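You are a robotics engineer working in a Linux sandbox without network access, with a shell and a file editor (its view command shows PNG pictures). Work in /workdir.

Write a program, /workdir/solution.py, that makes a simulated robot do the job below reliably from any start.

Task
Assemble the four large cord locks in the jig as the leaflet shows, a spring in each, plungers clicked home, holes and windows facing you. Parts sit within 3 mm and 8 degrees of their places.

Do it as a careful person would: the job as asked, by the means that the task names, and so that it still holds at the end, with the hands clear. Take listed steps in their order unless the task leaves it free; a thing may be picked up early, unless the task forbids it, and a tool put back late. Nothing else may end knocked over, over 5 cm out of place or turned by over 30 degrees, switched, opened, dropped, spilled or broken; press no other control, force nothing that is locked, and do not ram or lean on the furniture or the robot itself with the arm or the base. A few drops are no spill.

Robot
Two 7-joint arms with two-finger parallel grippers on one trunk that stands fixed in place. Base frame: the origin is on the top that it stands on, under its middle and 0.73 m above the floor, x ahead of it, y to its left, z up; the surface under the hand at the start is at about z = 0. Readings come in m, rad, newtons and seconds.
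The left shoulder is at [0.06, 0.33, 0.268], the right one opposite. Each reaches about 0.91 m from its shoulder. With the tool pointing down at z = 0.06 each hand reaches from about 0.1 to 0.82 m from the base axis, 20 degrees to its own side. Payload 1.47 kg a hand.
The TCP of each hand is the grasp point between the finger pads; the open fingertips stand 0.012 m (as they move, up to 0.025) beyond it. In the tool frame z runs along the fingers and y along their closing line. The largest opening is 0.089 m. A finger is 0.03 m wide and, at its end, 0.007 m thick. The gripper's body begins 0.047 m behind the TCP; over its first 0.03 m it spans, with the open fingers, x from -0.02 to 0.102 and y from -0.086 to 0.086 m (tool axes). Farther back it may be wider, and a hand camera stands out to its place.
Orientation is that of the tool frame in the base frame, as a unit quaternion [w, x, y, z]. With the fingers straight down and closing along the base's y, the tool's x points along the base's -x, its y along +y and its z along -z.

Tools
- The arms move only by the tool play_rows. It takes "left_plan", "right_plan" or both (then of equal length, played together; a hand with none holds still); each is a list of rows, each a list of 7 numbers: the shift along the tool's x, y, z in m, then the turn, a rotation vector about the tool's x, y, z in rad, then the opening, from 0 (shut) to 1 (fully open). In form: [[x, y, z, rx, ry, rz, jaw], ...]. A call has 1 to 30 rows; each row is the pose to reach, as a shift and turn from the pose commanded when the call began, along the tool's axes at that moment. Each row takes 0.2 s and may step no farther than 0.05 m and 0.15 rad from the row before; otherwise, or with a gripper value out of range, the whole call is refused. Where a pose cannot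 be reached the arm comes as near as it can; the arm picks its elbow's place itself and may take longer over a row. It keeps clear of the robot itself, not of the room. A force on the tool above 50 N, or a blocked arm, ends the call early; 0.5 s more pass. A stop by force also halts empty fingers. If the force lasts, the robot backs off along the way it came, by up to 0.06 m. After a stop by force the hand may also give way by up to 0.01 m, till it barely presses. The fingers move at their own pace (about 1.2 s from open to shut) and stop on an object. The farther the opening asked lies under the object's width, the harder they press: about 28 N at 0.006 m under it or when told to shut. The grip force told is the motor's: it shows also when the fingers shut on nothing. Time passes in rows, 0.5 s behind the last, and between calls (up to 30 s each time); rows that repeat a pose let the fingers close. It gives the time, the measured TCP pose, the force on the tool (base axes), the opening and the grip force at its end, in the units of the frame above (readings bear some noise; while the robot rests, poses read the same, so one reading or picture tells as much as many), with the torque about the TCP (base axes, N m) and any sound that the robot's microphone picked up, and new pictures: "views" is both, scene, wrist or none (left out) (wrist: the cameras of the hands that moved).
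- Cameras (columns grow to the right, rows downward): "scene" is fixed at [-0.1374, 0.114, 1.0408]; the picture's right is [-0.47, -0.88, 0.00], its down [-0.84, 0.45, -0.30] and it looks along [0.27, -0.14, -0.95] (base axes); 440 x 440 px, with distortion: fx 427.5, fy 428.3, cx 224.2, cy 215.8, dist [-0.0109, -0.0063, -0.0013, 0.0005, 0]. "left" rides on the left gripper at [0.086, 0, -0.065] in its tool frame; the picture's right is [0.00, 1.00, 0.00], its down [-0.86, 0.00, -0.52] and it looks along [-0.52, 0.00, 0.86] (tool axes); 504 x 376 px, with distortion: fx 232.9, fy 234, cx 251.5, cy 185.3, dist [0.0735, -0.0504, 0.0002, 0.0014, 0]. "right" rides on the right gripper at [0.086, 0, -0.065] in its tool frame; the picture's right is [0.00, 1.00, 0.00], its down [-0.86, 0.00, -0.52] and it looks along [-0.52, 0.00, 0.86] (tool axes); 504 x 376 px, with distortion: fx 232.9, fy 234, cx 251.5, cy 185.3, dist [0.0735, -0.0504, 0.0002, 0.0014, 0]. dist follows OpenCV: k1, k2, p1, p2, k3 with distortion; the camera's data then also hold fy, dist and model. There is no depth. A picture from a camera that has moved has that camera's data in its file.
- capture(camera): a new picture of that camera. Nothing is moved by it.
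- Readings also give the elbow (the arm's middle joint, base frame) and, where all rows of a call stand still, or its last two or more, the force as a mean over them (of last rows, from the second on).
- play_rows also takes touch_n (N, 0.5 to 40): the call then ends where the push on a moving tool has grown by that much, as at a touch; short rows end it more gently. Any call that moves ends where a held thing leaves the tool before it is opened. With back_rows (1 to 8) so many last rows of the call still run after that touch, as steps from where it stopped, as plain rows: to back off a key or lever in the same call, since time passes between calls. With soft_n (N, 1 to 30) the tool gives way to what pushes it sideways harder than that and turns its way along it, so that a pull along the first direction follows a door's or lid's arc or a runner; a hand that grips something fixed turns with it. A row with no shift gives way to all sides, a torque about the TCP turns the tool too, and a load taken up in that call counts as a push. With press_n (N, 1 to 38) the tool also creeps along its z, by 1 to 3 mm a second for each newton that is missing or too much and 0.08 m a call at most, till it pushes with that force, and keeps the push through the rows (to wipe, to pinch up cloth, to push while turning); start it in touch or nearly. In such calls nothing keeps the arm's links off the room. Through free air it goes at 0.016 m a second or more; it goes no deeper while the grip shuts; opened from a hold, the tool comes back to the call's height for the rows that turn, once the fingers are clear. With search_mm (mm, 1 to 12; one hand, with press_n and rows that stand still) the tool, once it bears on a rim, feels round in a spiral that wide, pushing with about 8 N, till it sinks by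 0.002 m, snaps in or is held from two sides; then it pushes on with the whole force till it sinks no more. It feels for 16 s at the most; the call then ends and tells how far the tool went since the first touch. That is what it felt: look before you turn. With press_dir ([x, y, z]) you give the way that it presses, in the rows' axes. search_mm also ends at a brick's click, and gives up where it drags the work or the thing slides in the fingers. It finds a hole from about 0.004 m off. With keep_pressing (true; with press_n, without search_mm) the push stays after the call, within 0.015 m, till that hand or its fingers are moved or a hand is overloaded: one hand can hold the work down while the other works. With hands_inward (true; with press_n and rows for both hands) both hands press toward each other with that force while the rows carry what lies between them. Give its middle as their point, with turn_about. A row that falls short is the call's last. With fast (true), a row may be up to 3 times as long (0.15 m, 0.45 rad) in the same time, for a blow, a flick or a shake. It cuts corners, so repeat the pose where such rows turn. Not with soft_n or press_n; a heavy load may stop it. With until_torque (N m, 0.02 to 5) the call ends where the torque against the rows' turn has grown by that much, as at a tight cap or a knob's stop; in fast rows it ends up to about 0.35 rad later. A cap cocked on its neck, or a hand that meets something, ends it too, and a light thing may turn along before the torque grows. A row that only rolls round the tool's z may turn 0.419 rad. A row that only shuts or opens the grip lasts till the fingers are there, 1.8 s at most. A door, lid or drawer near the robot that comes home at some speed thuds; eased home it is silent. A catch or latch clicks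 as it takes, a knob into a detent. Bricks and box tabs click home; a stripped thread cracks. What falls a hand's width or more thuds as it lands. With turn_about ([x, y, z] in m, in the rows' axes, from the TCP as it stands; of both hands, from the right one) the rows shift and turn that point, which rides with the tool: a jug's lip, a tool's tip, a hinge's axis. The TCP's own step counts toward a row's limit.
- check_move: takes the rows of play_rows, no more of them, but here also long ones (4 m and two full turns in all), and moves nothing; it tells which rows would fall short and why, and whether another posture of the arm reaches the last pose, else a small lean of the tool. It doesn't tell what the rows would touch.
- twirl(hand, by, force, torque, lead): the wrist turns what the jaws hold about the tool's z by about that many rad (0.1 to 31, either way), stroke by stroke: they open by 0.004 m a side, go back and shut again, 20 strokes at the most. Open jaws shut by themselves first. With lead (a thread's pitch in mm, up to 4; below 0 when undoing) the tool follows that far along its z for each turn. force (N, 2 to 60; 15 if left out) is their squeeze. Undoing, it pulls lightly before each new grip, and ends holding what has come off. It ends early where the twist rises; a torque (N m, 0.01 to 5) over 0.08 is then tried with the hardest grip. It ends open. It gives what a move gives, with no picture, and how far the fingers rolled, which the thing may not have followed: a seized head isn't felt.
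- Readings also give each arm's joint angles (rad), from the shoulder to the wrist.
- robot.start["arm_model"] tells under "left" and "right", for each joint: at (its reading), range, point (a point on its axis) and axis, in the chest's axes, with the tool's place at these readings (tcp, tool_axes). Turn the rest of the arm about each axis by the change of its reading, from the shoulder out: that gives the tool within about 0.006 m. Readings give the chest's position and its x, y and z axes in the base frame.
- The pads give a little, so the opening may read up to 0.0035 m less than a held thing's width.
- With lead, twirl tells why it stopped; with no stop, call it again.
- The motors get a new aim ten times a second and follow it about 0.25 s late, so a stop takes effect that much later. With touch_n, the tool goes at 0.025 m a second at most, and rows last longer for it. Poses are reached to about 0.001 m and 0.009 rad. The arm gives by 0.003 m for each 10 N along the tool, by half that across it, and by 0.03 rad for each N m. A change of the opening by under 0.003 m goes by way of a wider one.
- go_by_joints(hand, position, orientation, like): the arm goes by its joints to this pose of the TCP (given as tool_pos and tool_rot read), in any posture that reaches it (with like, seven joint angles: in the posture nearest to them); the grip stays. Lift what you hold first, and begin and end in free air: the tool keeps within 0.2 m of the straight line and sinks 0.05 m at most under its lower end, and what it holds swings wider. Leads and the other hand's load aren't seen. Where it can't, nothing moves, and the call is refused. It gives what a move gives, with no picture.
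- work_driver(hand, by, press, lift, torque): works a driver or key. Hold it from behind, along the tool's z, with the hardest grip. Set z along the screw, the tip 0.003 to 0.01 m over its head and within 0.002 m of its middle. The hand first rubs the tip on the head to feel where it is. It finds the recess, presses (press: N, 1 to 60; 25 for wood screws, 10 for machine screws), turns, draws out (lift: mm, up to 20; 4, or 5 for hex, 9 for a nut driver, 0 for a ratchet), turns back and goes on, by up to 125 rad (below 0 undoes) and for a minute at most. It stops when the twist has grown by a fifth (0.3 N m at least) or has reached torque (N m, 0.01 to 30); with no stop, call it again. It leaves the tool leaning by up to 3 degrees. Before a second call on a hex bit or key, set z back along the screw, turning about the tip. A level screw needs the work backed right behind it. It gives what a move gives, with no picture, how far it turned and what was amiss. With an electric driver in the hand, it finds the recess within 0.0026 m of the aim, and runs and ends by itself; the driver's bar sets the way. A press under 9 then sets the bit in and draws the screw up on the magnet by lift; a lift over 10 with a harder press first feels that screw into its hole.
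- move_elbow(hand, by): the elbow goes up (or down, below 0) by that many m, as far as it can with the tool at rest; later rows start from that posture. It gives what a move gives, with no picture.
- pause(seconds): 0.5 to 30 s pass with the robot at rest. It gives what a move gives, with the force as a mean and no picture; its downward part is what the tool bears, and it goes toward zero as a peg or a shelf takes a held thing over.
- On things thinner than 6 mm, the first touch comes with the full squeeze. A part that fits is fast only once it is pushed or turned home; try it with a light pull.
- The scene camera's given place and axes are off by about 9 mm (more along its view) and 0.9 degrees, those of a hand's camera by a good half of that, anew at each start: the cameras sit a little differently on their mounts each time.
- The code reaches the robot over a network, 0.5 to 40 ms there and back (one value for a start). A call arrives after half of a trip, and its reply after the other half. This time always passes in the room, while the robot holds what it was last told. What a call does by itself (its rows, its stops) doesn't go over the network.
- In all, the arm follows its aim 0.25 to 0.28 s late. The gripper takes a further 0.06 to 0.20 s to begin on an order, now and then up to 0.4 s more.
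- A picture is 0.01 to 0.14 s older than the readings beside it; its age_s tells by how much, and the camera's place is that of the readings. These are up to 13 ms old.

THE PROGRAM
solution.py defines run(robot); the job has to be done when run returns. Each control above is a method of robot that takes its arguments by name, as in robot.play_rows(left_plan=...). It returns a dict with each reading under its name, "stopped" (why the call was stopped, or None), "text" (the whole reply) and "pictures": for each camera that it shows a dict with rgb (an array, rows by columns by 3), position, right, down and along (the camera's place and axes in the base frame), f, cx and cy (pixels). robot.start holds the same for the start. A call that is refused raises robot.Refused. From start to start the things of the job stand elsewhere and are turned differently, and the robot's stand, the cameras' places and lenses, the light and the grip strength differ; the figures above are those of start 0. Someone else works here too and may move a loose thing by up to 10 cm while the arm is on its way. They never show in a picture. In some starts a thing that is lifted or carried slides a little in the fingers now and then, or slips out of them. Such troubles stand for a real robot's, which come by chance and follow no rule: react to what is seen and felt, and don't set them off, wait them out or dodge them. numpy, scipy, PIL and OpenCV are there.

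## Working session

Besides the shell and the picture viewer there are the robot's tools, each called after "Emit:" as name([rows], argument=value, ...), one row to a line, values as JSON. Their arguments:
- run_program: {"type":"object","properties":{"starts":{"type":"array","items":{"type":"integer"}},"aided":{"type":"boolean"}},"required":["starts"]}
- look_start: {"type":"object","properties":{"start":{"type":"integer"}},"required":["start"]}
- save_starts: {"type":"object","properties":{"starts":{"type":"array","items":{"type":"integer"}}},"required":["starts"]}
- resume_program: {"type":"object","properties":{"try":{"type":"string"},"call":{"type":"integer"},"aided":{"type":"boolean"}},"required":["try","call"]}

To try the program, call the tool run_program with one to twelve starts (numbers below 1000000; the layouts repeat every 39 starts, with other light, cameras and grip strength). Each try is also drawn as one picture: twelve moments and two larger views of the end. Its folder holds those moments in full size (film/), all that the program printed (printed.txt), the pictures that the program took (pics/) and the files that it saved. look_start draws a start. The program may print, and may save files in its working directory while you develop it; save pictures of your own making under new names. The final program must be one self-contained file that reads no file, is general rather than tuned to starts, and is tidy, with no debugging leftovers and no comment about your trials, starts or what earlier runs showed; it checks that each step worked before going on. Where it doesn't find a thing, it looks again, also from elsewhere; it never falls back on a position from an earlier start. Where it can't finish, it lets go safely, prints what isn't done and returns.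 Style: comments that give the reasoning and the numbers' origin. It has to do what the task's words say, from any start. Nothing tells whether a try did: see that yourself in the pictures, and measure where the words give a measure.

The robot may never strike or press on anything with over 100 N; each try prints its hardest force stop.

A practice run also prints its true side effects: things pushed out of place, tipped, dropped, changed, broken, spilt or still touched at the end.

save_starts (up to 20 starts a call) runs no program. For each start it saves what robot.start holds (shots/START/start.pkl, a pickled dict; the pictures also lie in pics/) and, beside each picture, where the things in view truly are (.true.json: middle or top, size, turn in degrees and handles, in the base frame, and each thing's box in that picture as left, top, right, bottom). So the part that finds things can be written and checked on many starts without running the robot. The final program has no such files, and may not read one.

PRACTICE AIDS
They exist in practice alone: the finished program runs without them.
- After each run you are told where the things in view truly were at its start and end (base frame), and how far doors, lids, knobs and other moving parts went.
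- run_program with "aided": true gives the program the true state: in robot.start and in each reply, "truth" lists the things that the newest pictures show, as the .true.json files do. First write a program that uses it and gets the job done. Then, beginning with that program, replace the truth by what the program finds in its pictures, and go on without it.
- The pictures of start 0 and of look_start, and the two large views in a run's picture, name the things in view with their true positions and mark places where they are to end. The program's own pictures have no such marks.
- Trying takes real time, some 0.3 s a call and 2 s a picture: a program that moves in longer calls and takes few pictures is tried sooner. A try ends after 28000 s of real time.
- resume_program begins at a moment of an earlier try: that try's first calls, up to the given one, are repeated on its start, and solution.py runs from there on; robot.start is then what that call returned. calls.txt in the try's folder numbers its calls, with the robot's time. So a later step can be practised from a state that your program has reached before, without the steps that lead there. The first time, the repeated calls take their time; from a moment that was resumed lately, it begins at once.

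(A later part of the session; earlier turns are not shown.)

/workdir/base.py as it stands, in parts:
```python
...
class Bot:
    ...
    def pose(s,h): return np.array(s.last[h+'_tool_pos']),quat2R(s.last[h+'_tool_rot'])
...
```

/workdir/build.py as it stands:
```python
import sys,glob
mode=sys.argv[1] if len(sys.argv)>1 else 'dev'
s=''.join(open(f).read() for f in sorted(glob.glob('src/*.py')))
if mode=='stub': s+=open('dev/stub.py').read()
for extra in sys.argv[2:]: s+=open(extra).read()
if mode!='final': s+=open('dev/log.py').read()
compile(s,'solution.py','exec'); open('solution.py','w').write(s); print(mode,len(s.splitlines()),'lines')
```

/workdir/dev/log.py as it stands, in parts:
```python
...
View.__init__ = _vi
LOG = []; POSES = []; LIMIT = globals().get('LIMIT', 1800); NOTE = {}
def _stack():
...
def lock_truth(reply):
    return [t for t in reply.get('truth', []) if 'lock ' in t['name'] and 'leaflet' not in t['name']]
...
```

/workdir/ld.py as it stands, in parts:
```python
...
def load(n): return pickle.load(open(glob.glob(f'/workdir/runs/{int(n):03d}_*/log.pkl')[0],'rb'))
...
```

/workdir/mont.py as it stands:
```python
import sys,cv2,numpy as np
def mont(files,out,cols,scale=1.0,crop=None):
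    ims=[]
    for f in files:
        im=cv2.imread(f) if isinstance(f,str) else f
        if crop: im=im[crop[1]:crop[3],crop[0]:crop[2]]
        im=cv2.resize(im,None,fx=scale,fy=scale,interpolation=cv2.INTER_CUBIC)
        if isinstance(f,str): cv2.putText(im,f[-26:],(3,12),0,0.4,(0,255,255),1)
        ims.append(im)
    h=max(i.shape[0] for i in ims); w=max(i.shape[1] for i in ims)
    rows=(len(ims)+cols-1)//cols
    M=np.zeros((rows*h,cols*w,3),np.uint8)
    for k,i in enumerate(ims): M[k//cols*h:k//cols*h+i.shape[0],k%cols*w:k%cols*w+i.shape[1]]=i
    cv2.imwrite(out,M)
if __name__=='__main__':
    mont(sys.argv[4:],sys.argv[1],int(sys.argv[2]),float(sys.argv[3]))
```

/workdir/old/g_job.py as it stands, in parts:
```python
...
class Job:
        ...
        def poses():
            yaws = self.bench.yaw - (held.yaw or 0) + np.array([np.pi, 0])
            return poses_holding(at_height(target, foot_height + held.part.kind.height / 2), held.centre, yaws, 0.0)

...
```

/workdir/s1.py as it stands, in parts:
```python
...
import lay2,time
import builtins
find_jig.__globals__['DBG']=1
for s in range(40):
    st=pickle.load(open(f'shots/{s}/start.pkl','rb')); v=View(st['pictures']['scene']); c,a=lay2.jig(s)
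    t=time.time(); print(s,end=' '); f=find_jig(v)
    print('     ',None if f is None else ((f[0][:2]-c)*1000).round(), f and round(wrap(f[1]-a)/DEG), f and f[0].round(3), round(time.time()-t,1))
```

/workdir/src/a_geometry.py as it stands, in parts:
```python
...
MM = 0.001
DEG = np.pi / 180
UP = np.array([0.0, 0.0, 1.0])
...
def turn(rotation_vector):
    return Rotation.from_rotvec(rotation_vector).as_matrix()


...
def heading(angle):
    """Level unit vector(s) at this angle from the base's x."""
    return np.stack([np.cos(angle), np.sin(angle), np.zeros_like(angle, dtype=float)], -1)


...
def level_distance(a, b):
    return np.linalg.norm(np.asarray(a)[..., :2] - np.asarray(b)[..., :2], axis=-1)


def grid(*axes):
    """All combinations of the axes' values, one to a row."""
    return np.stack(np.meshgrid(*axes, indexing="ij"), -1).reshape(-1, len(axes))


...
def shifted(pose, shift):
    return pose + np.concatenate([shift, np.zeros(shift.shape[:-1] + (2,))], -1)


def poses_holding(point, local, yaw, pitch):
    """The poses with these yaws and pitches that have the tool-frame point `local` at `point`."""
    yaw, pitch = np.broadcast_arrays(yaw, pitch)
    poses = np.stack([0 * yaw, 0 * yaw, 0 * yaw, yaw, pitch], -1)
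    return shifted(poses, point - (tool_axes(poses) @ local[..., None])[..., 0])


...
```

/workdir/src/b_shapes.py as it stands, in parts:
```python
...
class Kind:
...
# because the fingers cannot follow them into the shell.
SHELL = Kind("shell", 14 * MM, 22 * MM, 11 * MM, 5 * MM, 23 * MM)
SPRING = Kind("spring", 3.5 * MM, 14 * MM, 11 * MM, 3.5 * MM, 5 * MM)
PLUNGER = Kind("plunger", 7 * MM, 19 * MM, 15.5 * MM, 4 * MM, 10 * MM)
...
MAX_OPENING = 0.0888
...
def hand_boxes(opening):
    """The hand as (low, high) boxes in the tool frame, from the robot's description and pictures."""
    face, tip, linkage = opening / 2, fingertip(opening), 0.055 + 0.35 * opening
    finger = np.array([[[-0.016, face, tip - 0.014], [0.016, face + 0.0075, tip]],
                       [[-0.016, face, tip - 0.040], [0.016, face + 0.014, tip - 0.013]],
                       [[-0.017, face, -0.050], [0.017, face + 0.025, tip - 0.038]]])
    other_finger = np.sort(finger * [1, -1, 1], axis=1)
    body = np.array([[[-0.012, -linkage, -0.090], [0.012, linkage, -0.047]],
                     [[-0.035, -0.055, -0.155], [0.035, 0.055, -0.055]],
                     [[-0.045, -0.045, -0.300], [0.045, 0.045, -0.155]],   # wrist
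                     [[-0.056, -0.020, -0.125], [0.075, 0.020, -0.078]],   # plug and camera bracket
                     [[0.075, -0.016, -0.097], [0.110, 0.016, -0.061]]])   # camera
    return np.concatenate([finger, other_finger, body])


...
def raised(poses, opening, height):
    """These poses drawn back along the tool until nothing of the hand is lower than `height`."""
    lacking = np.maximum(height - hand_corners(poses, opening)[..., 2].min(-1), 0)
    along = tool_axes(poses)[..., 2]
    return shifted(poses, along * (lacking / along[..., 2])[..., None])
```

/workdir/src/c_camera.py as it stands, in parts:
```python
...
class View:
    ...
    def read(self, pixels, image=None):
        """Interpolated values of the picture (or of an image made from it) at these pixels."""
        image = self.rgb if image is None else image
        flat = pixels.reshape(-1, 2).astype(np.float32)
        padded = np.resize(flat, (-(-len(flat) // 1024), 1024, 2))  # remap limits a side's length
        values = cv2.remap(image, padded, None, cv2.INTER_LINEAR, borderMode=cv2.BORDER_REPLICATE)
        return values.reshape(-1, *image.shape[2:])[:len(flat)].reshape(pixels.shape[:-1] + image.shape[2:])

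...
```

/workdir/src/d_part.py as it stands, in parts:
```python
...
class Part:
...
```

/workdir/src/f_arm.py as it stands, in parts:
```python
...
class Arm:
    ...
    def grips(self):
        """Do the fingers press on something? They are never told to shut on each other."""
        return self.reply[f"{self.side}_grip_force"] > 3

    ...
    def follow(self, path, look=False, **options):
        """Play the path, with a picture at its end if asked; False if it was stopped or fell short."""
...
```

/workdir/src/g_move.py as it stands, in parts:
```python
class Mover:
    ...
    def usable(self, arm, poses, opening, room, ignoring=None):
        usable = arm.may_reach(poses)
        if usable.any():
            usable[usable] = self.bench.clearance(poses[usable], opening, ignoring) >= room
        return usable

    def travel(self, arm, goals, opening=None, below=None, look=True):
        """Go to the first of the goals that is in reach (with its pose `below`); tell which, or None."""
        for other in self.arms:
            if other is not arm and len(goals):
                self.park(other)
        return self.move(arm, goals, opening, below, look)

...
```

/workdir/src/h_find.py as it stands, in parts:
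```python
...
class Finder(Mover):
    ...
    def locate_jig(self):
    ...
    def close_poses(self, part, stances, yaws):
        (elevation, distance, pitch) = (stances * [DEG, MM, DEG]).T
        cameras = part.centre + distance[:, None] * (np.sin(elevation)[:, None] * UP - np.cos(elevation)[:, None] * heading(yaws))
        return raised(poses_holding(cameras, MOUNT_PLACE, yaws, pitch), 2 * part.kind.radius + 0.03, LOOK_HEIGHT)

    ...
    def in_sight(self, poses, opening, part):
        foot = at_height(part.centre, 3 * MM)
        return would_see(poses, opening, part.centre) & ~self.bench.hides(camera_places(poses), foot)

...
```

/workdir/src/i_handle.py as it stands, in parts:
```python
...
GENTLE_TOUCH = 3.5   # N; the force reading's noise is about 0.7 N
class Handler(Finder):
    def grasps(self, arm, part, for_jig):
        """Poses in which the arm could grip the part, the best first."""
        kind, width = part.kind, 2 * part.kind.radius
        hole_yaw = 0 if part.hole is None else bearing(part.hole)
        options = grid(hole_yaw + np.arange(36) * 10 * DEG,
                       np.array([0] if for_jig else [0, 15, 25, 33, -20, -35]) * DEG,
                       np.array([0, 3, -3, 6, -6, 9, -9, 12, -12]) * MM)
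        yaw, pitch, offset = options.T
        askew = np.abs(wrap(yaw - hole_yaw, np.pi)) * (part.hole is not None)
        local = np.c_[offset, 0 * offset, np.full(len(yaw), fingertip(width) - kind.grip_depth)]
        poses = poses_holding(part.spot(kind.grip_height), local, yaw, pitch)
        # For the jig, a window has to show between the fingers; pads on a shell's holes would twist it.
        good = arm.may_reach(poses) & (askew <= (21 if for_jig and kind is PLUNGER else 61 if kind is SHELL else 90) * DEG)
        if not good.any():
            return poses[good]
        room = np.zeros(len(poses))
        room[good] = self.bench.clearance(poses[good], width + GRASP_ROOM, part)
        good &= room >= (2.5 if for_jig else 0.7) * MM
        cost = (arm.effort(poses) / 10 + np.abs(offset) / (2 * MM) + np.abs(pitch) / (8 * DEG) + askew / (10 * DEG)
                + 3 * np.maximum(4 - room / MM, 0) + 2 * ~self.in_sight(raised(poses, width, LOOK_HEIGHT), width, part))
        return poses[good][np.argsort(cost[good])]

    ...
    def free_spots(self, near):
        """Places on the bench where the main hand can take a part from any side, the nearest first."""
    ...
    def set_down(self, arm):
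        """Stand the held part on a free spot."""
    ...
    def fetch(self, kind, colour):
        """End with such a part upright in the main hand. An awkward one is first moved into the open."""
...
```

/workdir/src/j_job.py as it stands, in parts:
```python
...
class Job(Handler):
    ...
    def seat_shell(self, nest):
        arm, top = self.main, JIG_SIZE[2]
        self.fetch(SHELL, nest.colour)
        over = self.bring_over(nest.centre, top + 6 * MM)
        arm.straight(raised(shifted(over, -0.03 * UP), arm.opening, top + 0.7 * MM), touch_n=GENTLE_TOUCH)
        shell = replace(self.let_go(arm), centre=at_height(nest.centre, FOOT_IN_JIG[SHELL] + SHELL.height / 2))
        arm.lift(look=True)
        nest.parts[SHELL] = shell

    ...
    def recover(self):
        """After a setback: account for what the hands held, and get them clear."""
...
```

```bash
cd /workdir; python - <<'E'
def sub(f,a,b,n=1):
    s=open(f).read(); assert a in s,(f,a); open(f,'w').write(s.replace(a,b))
sub('src/f_arm.py','_grip_force"] > 3','_grip_force"] > 1.5')
sub('src/b_shapes.py','SHELL = Kind("shell", 14 * MM, 22 * MM, 11 * MM, 5 * MM, 23 * MM)','SHELL = Kind("shell", 14 * MM, 22 * MM, 11 * MM, 4 * MM, 23 * MM)')
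sub('src/b_shapes.py','3.5 * MM, 5 * MM)','3.5 * MM, 4 * MM)')
sub('src/b_shapes.py','''[[[-0.016, face, tip - 0.014], [0.016, face + 0.0075, tip]],
                       [[-0.016, face, tip - 0.040], [0.016, face + 0.014, tip - 0.013]],''','''[[[-0.016, face, tip - 0.014], [0.016, face + 0.0075, tip]],
                       [[-0.016, face, tip - 0.040], [0.016, face + 0.014, tip - 0.013]],''')
sub('src/i_handle.py','''        options = grid(hole_yaw + np.arange(36) * 10 * DEG,
''','''        options = grid(np.r_[hole_yaw + np.arange(36) * 10 * DEG, self.bench.yaw + np.arange(4) * 90 * DEG],
''')
sub('src/i_handle.py','np.array([0, 3, -3, 6, -6, 9, -9, 12, -12]) * MM)','np.array([0, 3, -3, 6, -6, 9, -9, 11, -11, 12.5, -12.5, 13.5, -13.5]) * MM)')
sub('src/j_job.py','top + 0.7 * MM), touch_n=GENTLE_TOUCH)','top + 2 * MM), touch_n=GENTLE_TOUCH)')
sub('dev/log.py',"LOG = []; POSES","""import builtins
TRACE = open('trace.txt', 'w'); BRIEF = []
def print(*a, **k):
    builtins.print(*a, file=TRACE, flush=True); t = ' '.join(map(str, a))
    if not t[:1].isdigit() and not t.startswith('   '): builtins.print(t[:200])
LOG = []; POSES""")
E
cat > dev/x_drop.py <<'E'

def DROP(nest): return 0
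def truth_near(arm, kind, p, avoid):
    T = [t for t in lock_truth(arm.reply) if kind.name in t['name'] and all(level_distance(t['centre'], a) > 0.004 for a in avoid)]
    return min(T, key=lambda t: level_distance(t['centre'], p), default=None)
def run(robot):
    job = Job(robot); job.locate_jig(); arm = job.main; rng = np.random.default_rng(int(abs(robot.start['left_tool_pos'][0]) * 1e5)); done = []
    for kind, colour in ((SHELL, 'black'), (PLUNGER, 'beige'), (SPRING, None), (SHELL, 'beige'), (PLUNGER, 'black'), (SPRING, None), (PLUNGER, 'black'), (SHELL, 'black')):
        try:
            job.bench.parts = [p for p in job.bench.parts if not any(level_distance(p.centre, d) < 0.02 for d in done)]
            job.ruled_out = [Part(SHELL, None, d) for d in done]
            job.fetch(kind, colour)
            spots = [s for s in job.free_spots(job.bench.centre) if all(level_distance(s, d) > 0.07 for d in done)]; spot = spots[rng.integers(min(len(spots), 25))]
            d = heading(rng.uniform(0, 6.28)); g = poses_holding(spot - 0.06 * d + 0.09 * UP, np.zeros(3), arm.pose[3] + np.arange(6), 0.0); g = raised(shifted(g, -0.05 * UP), arm.opening, arm.clear_height)
            if job.travel(arm, g[job.usable(arm, g, arm.opening, 0.005)]) is None: job.set_down(arm); continue
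            known = [t['centre'] for e in LOG for t in lock_truth(e['pic']) if t['centre'][2] < 0.02]
            path = np.linspace(arm.pose, shifted(arm.pose, 0.12 * d), 6)[1:]; arm.held = None; arm.jaw = 2 * kind.radius + 0.02; arm.follow(path)
            g = poses_holding(spot + 0.14 * UP, np.array([0.02, 0, 0]), arm.pose[3] + np.arange(6), 0.0); job.travel(arm, g[job.usable(arm, g, MAX_OPENING, 0.005)], MAX_OPENING)
            t = truth_near(arm, kind, spot, known)
            if t is None: print('DROP', kind.name, 'not in view'); continue
            print('DROP', kind.name, 'tilt', t['tilt'], 'z', t['centre'][2], 'from spot', round(level_distance(t['centre'], spot) * 1000))
            part = Part(kind, colour, np.array(t['centre'])); done.append(part.centre); y0 = rng.uniform(0, 6.28); op = 2 * kind.radius + 0.03
            if t['tilt'] < 5: continue
            for k in range(4):
                NOTE.update(drop=len(done), kind=kind.name, c=part.centre, k=k)
                o = grid(np.arange(len(job.STANCES)) if k < 3 else [2], y0 + k * 1.1 + np.array([0, np.pi, 0.3, np.pi + 0.3]))
                P = job.close_poses(part, job.STANCES[o[:, 0].astype(int)], o[:, 1])
                job.travel(arm, P[job.usable(arm, P, op, 0.006) & job.in_sight(P, op, part)], op)
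            NOTE.clear()
        except Setback as s:
            print('setback', s); job.recover()
E
python build.py dev dev/x_drop.py; grep -A12 "left the tool" runs/011_*/printed.txt | cut -c1-200 | grep -i "spot\|LYING" | head
```

```text
dev 1575 lines
runs/011_start54/printed.txt-     spot steel spring [0.207 0.455 0.007]
runs/011_start54/printed.txt-     spot black shell [0.16  0.518 0.011]
runs/011_start54/printed.txt-     spot steel spring [0.227 0.405 0.007]
runs/011_start54/printed.txt-     spot black plunger [0.317 0.327 0.01 ]
runs/011_start54/printed.txt-     spot steel spring [0.207 0.455 0.007]
```

Emit:
run_program(starts=[42,44,46,48,49,52], aided=true)

```text
start 42: the program ran to its end; ended at 450 s after 221 calls; force stops 0; side effects: none; picture: runs/018_start42/film.png
truly, at the start (base frame, m): large lock shell middle [0.451, 0.58, 0.011], turned -152.0 degrees; lock spring middle [0.235, 0.413, 0.007], turned -124.0 degrees; large lock shell middle [0.376, 0.73, 0.011], turned -111.0 degrees; lock spring middle [0.243, 0.194, 0.007], turned -56.0 degrees; large lock shell middle [0.454, 0.644, 0.011], turned 76.0 degrees; lock spring middle [0.283, 0.472, 0.007], turned -145.0 degrees; large lock shell middle [0.232, 0.504, 0.011], turned -166.0 degrees; large lock plunger middle [0.353, 0.381, 0.01], turned -77.0 degrees; large lock plunger middle [0.399, 0.062, 0.01], turned -77.0 degrees; large lock plunger middle [0.328, 0.172, 0.01], turned -136.0 degrees; large lock plunger middle [0.343, 0.249, 0.01], turned 85.0 degrees; yellow buckle body middle [0.344, 0.03, 0.006], turned -104.0 degrees; black buckle body middle [0.344, -0.042, 0.007], turned -82.0 degrees; blue buckle body middle [0.426, -0.043,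 0.006], turned -84.0 degrees; green buckle body middle [0.263, 0.033, 0.006], turned -95.0 degrees; red buckle body middle [0.253, -0.042, 0.006], turned -80.0 degrees
truly, at the end (base frame, m): large lock shell middle [0.261, 0.637, 0.011], turned -161.0 degrees; large lock shell middle [0.376, 0.73, 0.011], turned -111.0 degrees; lock spring middle [0.062, 0.702, 0.003], turned 37.0 degrees; large lock shell middle [0.208, 0.701, 0.011], turned -101.0 degrees; large lock shell middle [0.232, 0.504, 0.011], turned -166.0 degrees; large lock plunger middle [0.362, 0.544, 0.007], turned -149.0 degrees; large lock plunger middle [0.399, 0.062, 0.01], turned -77.0 degrees; large lock plunger middle [0.328, 0.172, 0.01], turned -136.0 degrees; large lock plunger middle [0.312, 0.093, 0.007], turned 168.0 degrees; spring block middle [0.41, 0.42, 0.006], turned -90.0 degrees
DROP shell tilt 0 z 0.011 from spot 58
DROP plunger tilt 89 z 0.007 from spot 128
DROP spring tilt 90 z 0.003 from spot 27
setback the beige shell cannot be gripped where it is
DROP plunger tilt 89 z 0.007 from spot 56
DROP spring tilt 90 z 0.003 from spot 167
setback the left arm was stopped on its way
DROP shell tilt 180 z 0.011 from spot 106

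start 44: the program ran to its end; ended at 512 s after 197 calls; force stops 0; side effects: none; picture: runs/018_start44/film.png
truly, at the start (base frame, m): large lock shell middle [0.267, 0.258, 0.011], turned 37.0 degrees; lock spring middle [0.365, 0.325, 0.007], turned -102.0 degrees; large lock shell middle [0.415, 0.138, 0.011], turned 58.0 degrees; lock spring middle [0.218, 0.205, 0.007], turned 24.0 degrees; large lock shell middle [0.201, 0.104, 0.011], turned 101.0 degrees; large lock shell middle [0.108, 0.072, 0.011], turned -100.0 degrees; large lock plunger middle [0.227, -0.002, 0.01], turned -22.0 degrees; large lock plunger middle [0.367, -0.072, 0.01], turned 62.0 degrees; large lock plunger middle [0.21, -0.118, 0.01], turned -9.0 degrees; large lock plunger middle [0.36, -0.03, 0.01], turned -152.0 degrees; cord lock leaflet middle [0.554, 0.07, 0.133], turned -90.0 degrees; stock carton middle [0.585, 0.353, 0.147], turned -85.0 degrees; spring block middle [0.36, 0.07, 0.006], turned -90.0 degrees; stock carton middle [0.585, 0.347, 0.105], turned -89.0 degrees; cord spool middle [0.575, -0.2, 0.038], turned -160.0 degrees; stock carton middle [0.585, 0.353, 0.063], turned -93.0 degrees
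truly, at the end (base frame, m): large lock shell middle [0.355, 0.36, 0.011], turned -141.0 degrees; lock spring middle [0.365, 0.325, 0.007], turned -102.0 degrees; large lock shell middle [0.293, -0.101, 0.011], turned 120.0 degrees; large lock shell middle [0.133, 0.074, 0.011], turned 175.0 degrees; large lock shell middle [0.105, 0.071, 0.011], turned -100.0 degrees; large lock plunger middle [0.42, 0.314, 0.007], turned 102.0 degrees; large lock plunger middle [0.375, 0.202, 0.007], turned -114.0 degrees; large lock plunger middle [0.36, -0.03, 0.01], turned -152.0 degrees; stock carton middle [0.585, 0.353, 0.063], turned -93.0 degrees; stock carton middle [0.585, 0.347, 0.021], turned -88.0 degrees; stock carton middle [0.585, 0.347, 0.105], turned -89.0 degrees; stock carton middle [0.585, 0.353, 0.147], turned -85.0 degrees; spring block middle [0.36, 0.07, 0.006], turned -90.0 degrees; cord lock leaflet middle [0.554, 0.07, 0.133], turned -90.0 degrees; black buckle body middle [0.294, -0.392, 0.007], turned -82.0 degrees; buckle leaflet middle [0.554, -0.63, 0.133], turned -90.0 degrees
DROP shell tilt 0 z 0.011 from spot 37
DROP plunger tilt 89 z 0.007 from spot 115
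DROP spring tilt 90 z 0.003 from spot 24
DROP shell tilt 0 z 0.011 from spot 51
DROP plunger tilt 89 z 0.007 from spot 102
DROP spring tilt 90 z 0.003 from spot 33
DROP plunger tilt 89 z 0.007 from spot 41
DROP shell tilt 180 z 0.011 from spot 77

start 46: the program ran to its end; ended at 455 s after 188 calls; force stops 0; side effects: none; picture: runs/018_start46/film.png
truly, at the start (base frame, m): large lock shell middle [0.313, 0.67, 0.011], turned -15.0 degrees; lock spring middle [0.398, 0.554, 0.007], turned -68.0 degrees; large lock shell middle [0.297, 0.175, 0.011], turned -58.0 degrees; lock spring middle [0.246, 0.564, 0.007], turned 124.0 degrees; large lock shell middle [0.384, 0.642, 0.011], turned -136.0 degrees; lock spring middle [0.407, 0.28, 0.007], turned 24.0 degrees; large lock shell middle [0.217, 0.4, 0.011], turned -71.0 degrees; lock spring middle [0.261, 0.342, 0.007], turned -109.0 degrees; large lock plunger middle [0.32, 0.125, 0.01], turned 141.0 degrees; large lock plunger middle [0.446, 0.24, 0.01], turned 33.0 degrees; large lock plunger middle [0.458, 0.478, 0.01], turned -103.0 degrees; large lock plunger middle [0.16, 0.208, 0.01], turned -67.0 degrees; cord spool middle [0.605, -0.055, 0.038], turned -52.0 degrees; blue buckle body middle [0.426, -0.093, 0.006], turned -84.0 degrees; yellow buckle body middle [0.344, -0.02, 0.006], turned -104.0 degrees; cord spool middle [0.625, 0.1, 0.038], turned -160.0 degrees
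truly, at the end (base frame, m): large lock shell middle [0.244, 0.417, 0.011], turned -39.0 degrees; lock spring middle [0.398, 0.554, 0.007], turned -68.0 degrees; lock spring middle [0.246, 0.564, 0.007], turned 124.0 degrees; large lock shell middle [0.341, 0.212, 0.011], turned -147.0 degrees; lock spring middle [0.205, 0.251, 0.003], turned 34.0 degrees; large lock shell middle [0.362, 0.518, 0.011], turned 98.0 degrees; large lock plunger middle [0.249, 0.191, 0.007], turned 171.0 degrees; large lock plunger middle [0.446, 0.24, 0.01], turned 33.0 degrees; large lock plunger middle [0.241, 0.595, 0.01], turned 22.0 degrees; large lock plunger middle [0.195, 0.182, 0.007], turned -114.0 degrees; spring block middle [0.41, 0.37, 0.006], turned -90.0 degrees; cord lock leaflet middle [0.599, 0.374, 0.133], turned -89.0 degrees
DROP shell tilt 0 z 0.011 from spot 45
DROP spring tilt 90 z 0.003 from spot 115
DROP shell tilt 0 z 0.011 from spot 58
DROP plunger tilt 180 z 0.01 from spot 89
DROP spring tilt 90 z 0.003 from spot 132
DROP plunger tilt 89 z 0.007 from spot 94
DROP shell tilt 0 z 0.011 from spot 53

start 48: the program ran to its end; ended at 423 s after 178 calls; force stops 0; side effects: none; picture: runs/018_start48/film.png
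truly, at the start (base frame, m): large lock shell middle [0.191, 0.511, 0.011], turned 149.0 degrees; large lock shell middle [0.344, 0.522, 0.011], turned 129.0 degrees; large lock shell middle [0.336, 0.435, 0.011], turned 83.0 degrees; lock spring middle [0.421, 0.064, 0.007], turned -22.0 degrees; large lock shell middle [0.27, 0.487, 0.011], turned 172.0 degrees; lock spring middle [0.421, 0.014, 0.007], turned -98.0 degrees; large lock plunger middle [0.382, -0.077, 0.01], turned -22.0 degrees; large lock plunger middle [0.205, 0.35, 0.01], turned -53.0 degrees; large lock plunger middle [0.466, 0.289, 0.01], turned 64.0 degrees; large lock plunger middle [0.48, -0.083, 0.01], turned -49.0 degrees; stock carton middle [0.635, 0.503, 0.147], turned -85.0 degrees; stock carton middle [0.635, 0.497, 0.105], turned -89.0 degrees; stock carton middle [0.635, 0.503, 0.063], turned -93.0 degrees; spring block middle [0.41, 0.22, 0.006], turned -90.0 degrees; cord lock leaflet middle [0.604, 0.22, 0.133], turned -90.0 degrees; stock carton middle [0.635, 0.497, 0.021], turned -88.0 degrees
truly, at the end (base frame, m): 
DROP shell tilt 0 z 0.011 from spot 47
DROP plunger tilt 180 z 0.01 from spot 85
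DROP spring tilt 90 z 0.003 from spot 108
setback the fingers met something beside the beige shell
DROP plunger not in view
DROP spring not in view
setback the fingers met something beside the black plunger
DROP shell not in view

start 49: the program ran to its end; ended at 399 s after 204 calls; force stops 0; side effects: none; picture: runs/018_start49/film.png
truly, at the start (base frame, m): large lock shell middle [0.21, 0.368, 0.011], turned -47.0 degrees; lock spring middle [0.319, -0.042, 0.007], turned -145.0 degrees; large lock shell middle [0.125, 0.079, 0.011], turned -145.0 degrees; large lock shell middle [0.381, 0.221, 0.011], turned -175.0 degrees; large lock shell middle [0.162, 0.026, 0.011], turned 39.0 degrees; large lock plunger middle [0.224, -0.101, 0.01], turned 8.0 degrees; large lock plunger middle [0.29, -0.13, 0.01], turned -36.0 degrees; large lock plunger middle [0.319, 0.109, 0.01], turned -9.0 degrees; large lock plunger middle [0.211, -0.026, 0.01], turned -107.0 degrees; stock carton middle [0.585, 0.353, 0.147], turned -85.0 degrees; stock carton middle [0.585, 0.347, 0.105], turned -89.0 degrees; stock carton middle [0.585, 0.353, 0.063], turned -93.0 degrees; cord lock leaflet middle [0.548, 0.063, 0.133], turned -90.0 degrees; stock carton middle [0.585, 0.347, 0.021], turned -88.0 degrees; cord spool middle [0.575, -0.2, 0.038], turned -160.0 degrees; spring block middle [0.36, 0.07, 0.006], turned -90.0 degrees
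truly, at the end (base frame, m): large lock shell middle [0.287, 0.371, 0.011], turned -47.0 degrees; lock spring middle [0.319, -0.042, 0.007], turned -145.0 degrees; large lock shell middle [0.19, 0.075, 0.011], turned 163.0 degrees; lock spring middle [0.374, -0.075, 0.007], turned -137.0 degrees; large lock shell middle [0.198, 0.259, 0.011], turned 3.0 degrees; large lock plunger middle [0.27, 0.225, 0.007], turned -71.0 degrees; large lock plunger middle [0.29, -0.13, 0.01], turned -36.0 degrees; large lock plunger middle [0.304, 0.354, 0.007], turned -85.0 degrees; large lock plunger middle [0.231, -0.075, 0.007], turned -137.0 degrees; spring block middle [0.36, 0.07, 0.006], turned -90.0 degrees; black buckle body middle [0.294, -0.392, 0.007], turned -82.0 degrees; buckle leaflet middle [0.554, -0.63, 0.133], turned -90.0 degrees; red buckle body middle [0.203, -0.392, 0.006], turned -80.0 degrees; blue buckle body middle [0.376, -0.393, 0.006], turned -84.0 degrees; cord lock leaflet middle [0.548, 0.063, 0.133], turned -90.0 degrees; yellow buckle body middle [0.294, -0.32, 0.006], turned -104.0 degrees
DROP shell tilt 0 z 0.011 from spot 60
DROP plunger tilt 89 z 0.007 from spot 64
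setback the left arm was stopped on its way
DROP shell tilt 0 z 0.011 from spot 127
DROP plunger tilt 89 z 0.007 from spot 85
setback the left arm was stopped on its way
DROP plunger tilt 89 z 0.007 from spot 47
setback the fingers met something beside the black shell

start 52: the program ran to its end; ended at 370 s after 158 calls; force stops 0; side effects: none; picture: runs/018_start52/film.png
truly, at the start (base frame, m): large lock shell middle [0.305, 0.669, 0.011], turned -66.0 degrees; large lock shell middle [0.244, 0.651, 0.011], turned -147.0 degrees; large lock shell middle [0.216, 0.775, 0.011], turned -165.0 degrees; large lock shell middle [0.411, 0.73, 0.011], turned -156.0 degrees; large lock plunger middle [0.167, 0.228, 0.01], turned 112.0 degrees; large lock plunger middle [0.068, 0.172, 0.01], turned -13.0 degrees; large lock plunger middle [0.222, 0.28, 0.01], turned 116.0 degrees; large lock plunger middle [0.321, 0.189, 0.01], turned 25.0 degrees; cord spool middle [0.505, 0.045, 0.038], turned -52.0 degrees; blue buckle body middle [0.326, 0.007, 0.006], turned -84.0 degrees; black buckle body middle [0.244, 0.008, 0.007], turned -82.0 degrees; cord spool middle [0.565, 0.12, 0.038], turned -104.0 degrees; yellow buckle body middle [0.244, 0.08, 0.006], turned -104.0 degrees; cord spool middle [0.525, 0.2, 0.038], turned -160.0 degrees; buckle leaflet middle [0.504, -0.23, 0.133], turned -90.0 degrees; green buckle body middle [0.163, 0.083, 0.006], turned -95.0 degrees
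truly, at the end (base frame, m): large lock shell middle [0.13, 0.636, 0.011], turned 113.0 degrees; lock spring middle [0.308, 0.75, 0.007], turned -69.0 degrees; large lock shell middle [-0.001, 0.606, 0.013], turned -135.0 degrees; lock spring middle [0.168, 0.693, 0.003], turned 105.0 degrees; large lock shell middle [0.316, 0.727, 0.011], turned -167.0 degrees; large lock shell middle [0.411, 0.73, 0.011], turned -156.0 degrees; large lock plunger middle [0.068, 0.172, 0.01], turned -13.0 degrees; large lock plunger middle [0.222, 0.28, 0.01], turned 116.0 degrees; large lock plunger middle [0.105, 0.53, 0.01], turned 44.0 degrees; stock carton middle [0.535, 0.753, 0.147], turned -85.0 degrees; stock carton middle [0.535, 0.747, 0.105], turned -89.0 degrees; stock carton middle [0.535, 0.753, 0.063], turned -93.0 degrees; spring block middle [0.31, 0.47, 0.006], turned -90.0 degrees; stock carton middle [0.535, 0.747, 0.021], turned -88.0 degrees; cord lock leaflet middle [0.485, 0.467, 0.133], turned -89.0 degrees
DROP shell tilt 180 z 0.011 from spot 73
DROP plunger tilt 0 z 0.01 from spot 24
setback the left arm was stopped on its way
DROP shell tilt 34 z 0.013 from spot 38
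setback the left arm was stopped on its way
DROP spring tilt 90 z 0.003 from spot 37
setback the fingers met something beside the black plunger
DROP shell tilt 0 z 0.011 from spot 61
```

```bash
cd /workdir; for s in 42 48 49 52; do echo "== $s"; grep -B4 "^setback" runs/018_start$s/trace.txt | grep -v "update_map\|^--" | cut -c1-300; done
```

```text
== 42
143 [330+0.4] fetch/pick/park/can_follow left REFUSED ["(row 4: the arm would meet the robot's body; short by 0.004 m and 0.0 rad; another posture of the arm reaches "]
144 [330+0.5] fetch/pick/park/can_follow left REFUSED ["(row 4: the arm would meet the robot's body; short by 0.004 m and 0.0 rad; another posture of the arm reaches "]
145 [331+0.4] fetch/pick/park/can_follow left REFUSED ["(row 4: the arm would meet the robot's body; short by 0.004 m and 0.0 rad; another posture of the arm reaches "]
146 [331+2.2] fetch/pick/can_follow right REFUSED ['(row 26: the arm would meet the other arm; short by 0.061 m and 0.052 rad; no clear posture reaches the last p']
setback the beige shell cannot be gripped where it is
     #50  
197 [465+5.4]  t391 l 25 [ 82.2 679.9  50.3] [-51.4   0.3] o 0.0365 g 0.0 F [-0.4, -0.5, -0.2] 
     #51  
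199 [470+3.3] fetch/find/study/go_close t396 l 16 [386.6 395.6  79.4] [-95.   24.1] o 0.0434 g 0.1 F [0.4, 0.2, -0.8] 
setback the left arm was stopped on its way
== 48
86 [260+5.5] fetch/pick t224 l 26 [268.9 488.6  56.2] [80.6  0.1] o 0.0356 g 0.2 F [-0.8, -0.7, 0.5] 
     #32 shell [0.27, 0.487, 0.011] y-8 t0 
       add seen beige shell [269.4 488.1  11. ] b6.6 -> beige shell [269.2 487.7  11. ] b50.0 y-8.4 hs0.58
87 [266+1.8] fetch/pick/close_on/straight t226 l 5 [270.3 487.7  43.5] [80.6  0.2] o 0.036 g 0.4 F [0.3, -0.2, 1.0] {'stopped': 'stopped in row 5 (left hand): the force on the tool changed by as much as was asked; the c'}
setback the fingers met something beside the beige shell
161 [444+4.7] fetch/pick t379 l 25 [420.1  82.6  59.7] [90.   0.2] o 0.022 g 0.0 F [0.7, -0.4, -0.3] 
     #55  
       add seen black plunger [414.3  80.6   7. ] b1.9 axis[ 1.   -0.06  0.  ] -> black plunger [413.8  79.8   7.4] b50.0 y-22.0 axis[1.   0.06 0.  ] hs0.31
162 [449+1.8] fetch/pick/close_on/straight t382 l 7 [420.7  80.5  39.2] [90.   0.2] o 0.022 g 0.1 F [0.5, 0.5, 0.7] {'stopped': 'stopped in row 6 (left hand): the force on the tool changed by as much as was asked; the c'}
setback the fingers met something beside the black plunger
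== 49
       add seen steel spring [211.6 114.7   3.5] b6.3 axis[0. 1. 0.] -> steel spring [211.6 114.7   3.5] b50.0 axis[0. 1. 0.] hs0.00
52 [170+3.5] fetch/find/study/go_close t142 l 17 [225.6 102.9  86.1] [43.1  2.2] o 0.0377 g 0.2 F [-0.6, 0.8, 0.5] 
53 [173+2.5] fetch/find/study/go_close t144 l 17 [222.8 108.2  86.3] [21.5 20.9] o 0.0377 g 0.0 F [-0.1, -0.4, 0.7] 
     #19 spring [0.212, 0.114, 0.003] y1 t90 
setback the left arm was stopped on its way
       add seen steel spring [211.5 114.1   3.5] b3.7 axis[0. 1. 0.] -> steel spring [211.5 114.1   3.5] b50.0 axis[0. 1. 0.] hs0.00
115 [325+3.1] fetch/find/study/go_close t273 l 18 [223.6 102.7  84.3] [72.3  1.6] o 0.0369 g 0.1 F [0.3, 1.1, -0.4] 
116 [328+3.5] fetch/find/study/go_close t275 l 18 [218.7 111.3  84.8] [38.9 29.3] o 0.0369 g 0.1 F [0.3, 1.1, 0.3] 
     #38 spring [0.212, 0.114, 0.003] y1 t90 
setback the left arm was stopped on its way
201 [475+4.3] fetch/pick t393 l 21 [285.4 370.   55.3] [-136.6    0.1] o 0.0356 g 0.2 F [-0.1, -0.5, -1.1] 
     #54 shell [0.287, 0.371, 0.011] y-47 t0 
       add seen black shell [286.3 371.3  11. ] b10.3 -> black shell [286.1 371.1  11. ] b50.0 y-46.4 hs0.78
202 [480+1.6] fetch/pick/close_on/straight t395 l 5 [286.7 369.9  38.2] [-136.6    0.1] o 0.0356 g 0.1 F [-0.2, -0.3, 0.9] {'stopped': 'stopped in row 5 (left hand): the force on the tool changed by as much as was asked; the c'}
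setback the fingers met something beside the black shell
== 52
65 [184+0.9] fetch/find/study/go_close/can_follow left REFUSED ["(row 20: the arm would meet the robot's body; short by 0.0 m and 0.07 rad; no clear posture reaches the last p"]
66 [185+0.4] fetch/find/study/go_close/can_follow left REFUSED ["(row 10: the arm would meet the robot's body; short by 0.003 m and 0.07 rad; no clear posture reaches the last"]
68 [187+4.7] fetch/pick t164 l 27 [178.8 387.2  72.2] [179.6  15.2] o 0.0145 g 0.2 F [0.5, -0.1, -0.5] 
     #22 spring [0.169, 0.385, 0.007] y-61 t0 
setback the left arm was stopped on its way
91 [249+5.0]  t221 l 25 [ 29.5 603.6  51.8] [-2.2  0.5] o 0.0584 g 0.1 F [0.3, -0.2, 0.6] 
     #31  
93 [255+6.8] fetch/find/study/go_close t228 l 29 [221.2 251.4  66.7] [-89.9  38. ] o 0.0442 g 0.0 F [0.1, 0.6, 0.4] 
     #32 plunger [0.222, 0.28, 0.01] y-64 t0 
setback the left arm was stopped on its way
144 [380+5.3] fetch/pick t341 l 22 [222.7 279.4  56.1] [25.8  0.2] o 0.0215 g 0.1 F [-0.7, 0.2, 0.3] 
     #46 plunger [0.222, 0.28, 0.01] y-64 t0 
       add seen black plunger [222.6 280.3   9.5] b8.6 -> black plunger [222.4 280.1   9.5] b50.0 y-64.4 hs0.69
145 [386+1.2] fetch/pick/close_on/straight t342 l 4 [222.3 279.3  49.7] [25.7  0.2] o 0.0215 g 0.0 F [-0.3, 0.4, -0.3] 
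setback the fingers met something beside the black plunger
```

```bash
cd /workdir; sed -n '50,55p' runs/018_start49/calls.txt | cut -c1-400; sed -n '143,147p' runs/018_start52/calls.txt | cut -c1-400; grep -A6 "^145 " runs/018_start52/trace.txt | cut -c1-250;  grep -A5 "^53 " runs/018_start49/trace.txt | cut -c1-250; python - <<'E'
import pickle,numpy as np
np.set_printoptions(suppress=True,precision=2,linewidth=200)
d=pickle.load(open('shots/0/start.pkl','rb')); print(d['arm_model']['left']['range'])
for r,z in (('018_start49',(222.8,108.2)),('018_start52',(222.3,279.3)),('018_start52',(178.8,387.2)),('018_start52',(221.2,251.4)),('018_start42',(386.6,395.6))):
    P=pickle.load(open(f'runs/{r}/poses.pkl','rb'))
    i=min(range(len(P)),key=lambda i:np.abs(P[i][1][:2]*1000-z).sum())
    print(r)
    for s,p,q,e in P[i-2:i+2]: print('  ',p[:3]*1000,np.degrees(p[3:]),np.array(q),np.array(e))
E
```

```text
50 136.3 s play_rows
51 138.3 s check_move
52 142.3 s play_rows
53 143.8 s play_rows
54 144.5 s play_rows
55 146.2 s play_rows
143 336.1 s play_rows
144 341.0 s play_rows
145 342.5 s play_rows
146 344.4 s play_rows
147 346.1 s play_rows
145 [386+1.2] fetch/pick/close_on/straight t342 l 4 [222.3 279.3  49.7] [25.7  0.2] o 0.0215 g 0.0 F [-0.3, 0.4, -0.3] 
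setback the fingers met something beside the black plunger
146 [387+1.5] recover/lift/straight t344 l 6 [223.2 279.6  79.6] [25.8  0.2] o 0.0215 g 0.2 F [0.3, -0.3, -0.2] 
147 [389+1.4] recover/lift/straight t346 r 6 [ 288.8 -556.2  330. ] [-89.8  -0.3] o 0.0885 g 0.1 F [-0.2, -0.5, 1.0] 
149 [391+5.7] fetch/find/study/go_close t352 l 29 [198.8 802.1  57.3] [120.3  38.1] o 0.0578 g 0.2 F [0.8, 0.4, -0.6] 
     #47 shell [0.216, 0.775, 0.011] y15 t0 
       update_map ssp-3 ssp5 ssp-0 ssp50 blpl11 blpl50 blsh14
53 [173+2.5] fetch/find/study/go_close t144 l 17 [222.8 108.2  86.3] [21.5 20.9] o 0.0377 g 0.0 F [-0.1, -0.4, 0.7] 
     #19 spring [0.212, 0.114, 0.003] y1 t90 
setback the left arm was stopped on its way
54 [176+0.6] recover/lift/straight t144 l 1 [222.3 107.8  86.2] [21.4 20.6] o 0.0377 g 0.1 F [0.9, 0.7, 0.0] 
55 [176+1.3] recover/lift/straight t146 r 6 [ 286.6 -555.7  329.7] [-90.   0.] o 0.0885 g 0.0 F [-1.0, 0.9, 0.1] 
56 [178+0.9] fetch/find/study/go_close/can_follow left REFUSED ["(row 19: the arm would meet the robot's body; short by 0.008 m and 0.035 rad; another posture of the arm reach"]
[[-3.05433, 3.05433], [-2.02458, 2.05949], [-3.05433, 3.05433], [-0.05236, 3.15905], [-3.05433, 3.05433], [-1.65806, 3.10669], [-3.05433, 3.05433]]
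018_start49
   [215.5 134.8  61. ] [-269.84   38.05] [ 2.46  0.35 -1.31  2.52  0.03  1.13 -0.54] [0.   0.22 0.54]
   [225.6 102.9  86.1] [43.07  2.24] [ 3.01  0.9  -1.93  2.81  0.97  1.03 -2.14] [-0.15  0.25  0.46]
   [222.8 108.2  86.3] [21.46 20.89] [ 3.07  2.05 -1.68  2.81  1.41  1.76 -2.55] [-0.2   0.26  0.14]
   [222.3 107.8  86.2] [21.43 20.62] [ 3.06  2.05 -1.69  2.81  1.41  1.76 -2.55] [-0.2   0.26  0.14]
018_start52
   [220.4 276.1  81.8] [-241.74   16.24] [ 1.57 -1.36 -1.16  2.94 -1.04  1.71  0.31] [0.11 0.61 0.35]
   [222.7 279.4  56.1] [25.77  0.22] [ 1.08 -1.77 -1.36  3.16 -1.36  1.76 -1.59] [-0.03  0.61  0.22]
   [222.3 279.3  49.7] [25.65  0.22] [ 1.1  -2.02 -1.51  3.16 -1.51  2.02 -1.57] [-0.01  0.59  0.14]
   [223.2 279.6  79.6] [25.77  0.25] [ 1.22 -1.93 -1.24  3.11 -1.26  1.94 -1.51] [0.01 0.61 0.18]
018_start52
   [165.  378.9  61.2] [-119.8    25.03] [-0.56 -0.66 -0.19  3.11  0.04  1.09  0.34] [-0.06  0.27  0.53]
   [170.5 378.2  62.3] [-91.61  24.99] [-1.13 -0.81  0.35  3.16  0.54  1.2   0.3 ] [-0.    0.16  0.51]
   [178.8 387.2  72.2] [-180.36   15.17] [-0.6  -0.91  0.43  3.16  0.26  1.13 -0.52] [-0.1   0.2   0.48]
   [181.1 387.2  84.2] [-180.36   15.17] [-0.6  -0.95  0.41  3.13  0.25  1.18 -0.53] [-0.1   0.2   0.48]
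018_start52
   [ 12.1 574.6  56.3] [-65.1   38.39] [-1.53  0.16 -0.31  2.44  0.15  1.22  0.04] [0.05 0.43 0.55]
   [ 29.5 603.6  51.8] [-2.18  0.46] [-1.66 -0.28 -0.03  2.93 -0.    0.49  1.42] [0.06 0.3  0.56]
   [221.2 251.4  66.7] [-89.87  37.97] [ 0.31 -1.76 -1.86  3.16 -1.23  1.52  1.95] [-0.2   0.47  0.2 ]
   [220.4 266.   82.7] [-89.9   38.05] [ 0.32 -1.7  -1.67  3.14 -1.04  1.48  1.9 ] [-0.2   0.47  0.23]
018_start42
   [ 52.1 683.5  54.3] [-114.89   38.04] [-0.94  0.47 -0.56  2.08  0.    1.28 -0.39] [0.14 0.49 0.51]
   [ 82.2 679.9  50.3] [-51.44   0.26] [-0.86 -0.03 -0.65  2.67 -0.04  0.5   0.76] [0.06 0.37 0.56]
   [386.6 395.6  79.4] [-94.98  24.1 ] [-0.26 -0.03 -0.14  2.56  0.48  0.88  0.73] [0.1  0.35 0.57]
   [382.1 397.5  82.3] [-94.98  24.1 ] [-0.27 -0.05 -0.14  2.57  0.47  0.89  0.73] [0.09 0.35 0.56]
```

```bash
cd /workdir; cat > k1.py <<'E'
from ld import *
d=pickle.load(open('shots/0/start.pkl','rb')); m=d['arm_model']['left']; 
print({k:np.round(v,4).tolist() for k,v in m.items() if k in('at','tcp')})
P,A,Q=np.array(m['point']),np.array(m['axis']),np.array(m['at'])
def fk(q):
    R=np.eye(3);t=np.zeros(3);pts=[];ax=[]
    for p,a,dq in zip(P,A,np.array(q)-Q):
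        pts.append(R@p+t);ax.append(R@a); r=turn(a*dq); t=t+R@(p-r@p); R=R@r
    return np.array(pts),np.array(ax),R@m['tcp']+t
pts,ax,t=fk(np.zeros(7)); print(np.c_[pts,ax].round(4),t)
for r in sorted(glob.glob('runs/01[78]_*')):
    S=[x for x in pickle.load(open(r+'/poses.pkl','rb')) if x[0]=='left']
    q=np.array([x[2] for x in S]); e=np.array([x[3] for x in S])
    print(r[-11:],'q3',' '.join(f'{v:.1f}' for v in q[::5,2]),'| min elbow z',e[:,2].min())
E
python k1.py
```

```text
{'at': [-1.3603, -0.3967, 0.9051, 2.1644, 0.3266, 1.247, 2.5393], 'tcp': [0.4466, 0.4595, -0.0033]}
[[ 0.06    0.33    0.      0.      0.     -1.    ]
 [ 0.06    0.33    0.     -0.      1.      0.    ]
 [ 0.06    0.3301  0.293   0.0001  0.     -1.    ]
 [ 0.1126  0.33    0.293  -0.      1.     -0.    ]
 [ 0.035   0.33    0.6355 -0.      0.     -1.    ]
 [ 0.035   0.33    0.6355 -0.0002  1.      0.0001]
 [-0.041   0.33    0.7325 -0.      0.0001 -1.    ]] [-0.041   0.3301  0.8823]
017_start42 q3 -0.0 0.6 0.7 0.7 0.8 0.6 0.2 0.3 0.2 0.6 -1.4 -1.6 -0.8 -1.3 -1.2 -0.9 -1.6 -1.4 -1.3 -1.4 -1.0 -1.3 | min elbow z 0.2433
017_start44 q3 0.5 -1.9 -1.4 -1.3 -1.4 -0.8 -0.9 -0.4 -0.5 -0.2 0.5 -0.0 -0.6 -0.1 -0.2 -0.0 0.5 0.3 0.1 0.1 | min elbow z 0.3359
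017_start46 q3 -0.1 0.2 -0.4 -0.4 -0.3 -0.4 -0.3 -0.7 -0.4 0.1 -0.6 -0.8 -0.6 -0.6 -2.1 -2.4 -2.0 -2.3 -1.0 -1.1 -1.1 -1.6 -1.4 -1.2 -1.8 -1.2 -1.3 -1.8 -1.0 | min elbow z 0.2411
017_start48 q3 0.3 0.0 0.4 1.0 0.3 0.6 0.3 0.8 0.0 0.6 -0.8 -1.6 -1.3 -1.6 -1.3 -1.6 -1.4 -1.8 -1.4 -1.6 -2.3 -2.3 -2.3 -2.1 -2.1 -0.7 -0.4 -0.7 -0.1 -0.4 | min elbow z 0.1473
018_start42 q3 -0.0 0.6 0.7 0.6 0.8 1.0 1.7 0.7 0.1 -0.2 -0.4 -0.7 -0.3 0.4 -0.4 -0.5 -0.3 -0.6 -1.6 | min elbow z 0.4314
018_start44 q3 0.5 -1.8 -1.2 -1.9 -1.1 -1.2 -0.6 -0.5 -0.5 -0.9 -0.3 -0.3 -0.4 -0.5 -0.8 -0.5 -1.4 -1.4 -1.0 -0.4 -1.0 -1.0 -1.5 -1.6 | min elbow z 0.2395
018_start46 q3 -0.1 0.2 -0.4 0.1 -0.8 -1.0 -0.5 -0.4 -1.2 -1.9 -1.3 -1.2 -2.0 -2.5 -2.3 -1.5 -2.1 -1.5 -1.8 -1.2 -1.9 -0.6 | min elbow z 0.2007
018_start48 q3 0.3 0.0 0.4 0.3 0.2 0.2 0.3 0.4 -1.3 -1.7 -1.5 -1.6 -1.4 -1.2 -1.5 -1.5 -1.0 -1.8 -1.5 -1.3 | min elbow z 0.244
018_start49 q3 0.0 -0.6 0.3 -1.0 -1.3 -1.1 -1.7 -1.6 -1.4 -2.4 -1.5 -2.0 -1.8 -1.6 -1.2 -1.6 -2.2 -1.8 -1.9 | min elbow z 0.1336
018_start52 q3 -0.1 0.4 0.3 -0.9 -1.0 -0.1 -1.1 0.4 0.2 -0.2 -1.5 -1.5 -1.5 -1.3 -1.5 -1.5 -1.5 | min elbow z 0.1427
```

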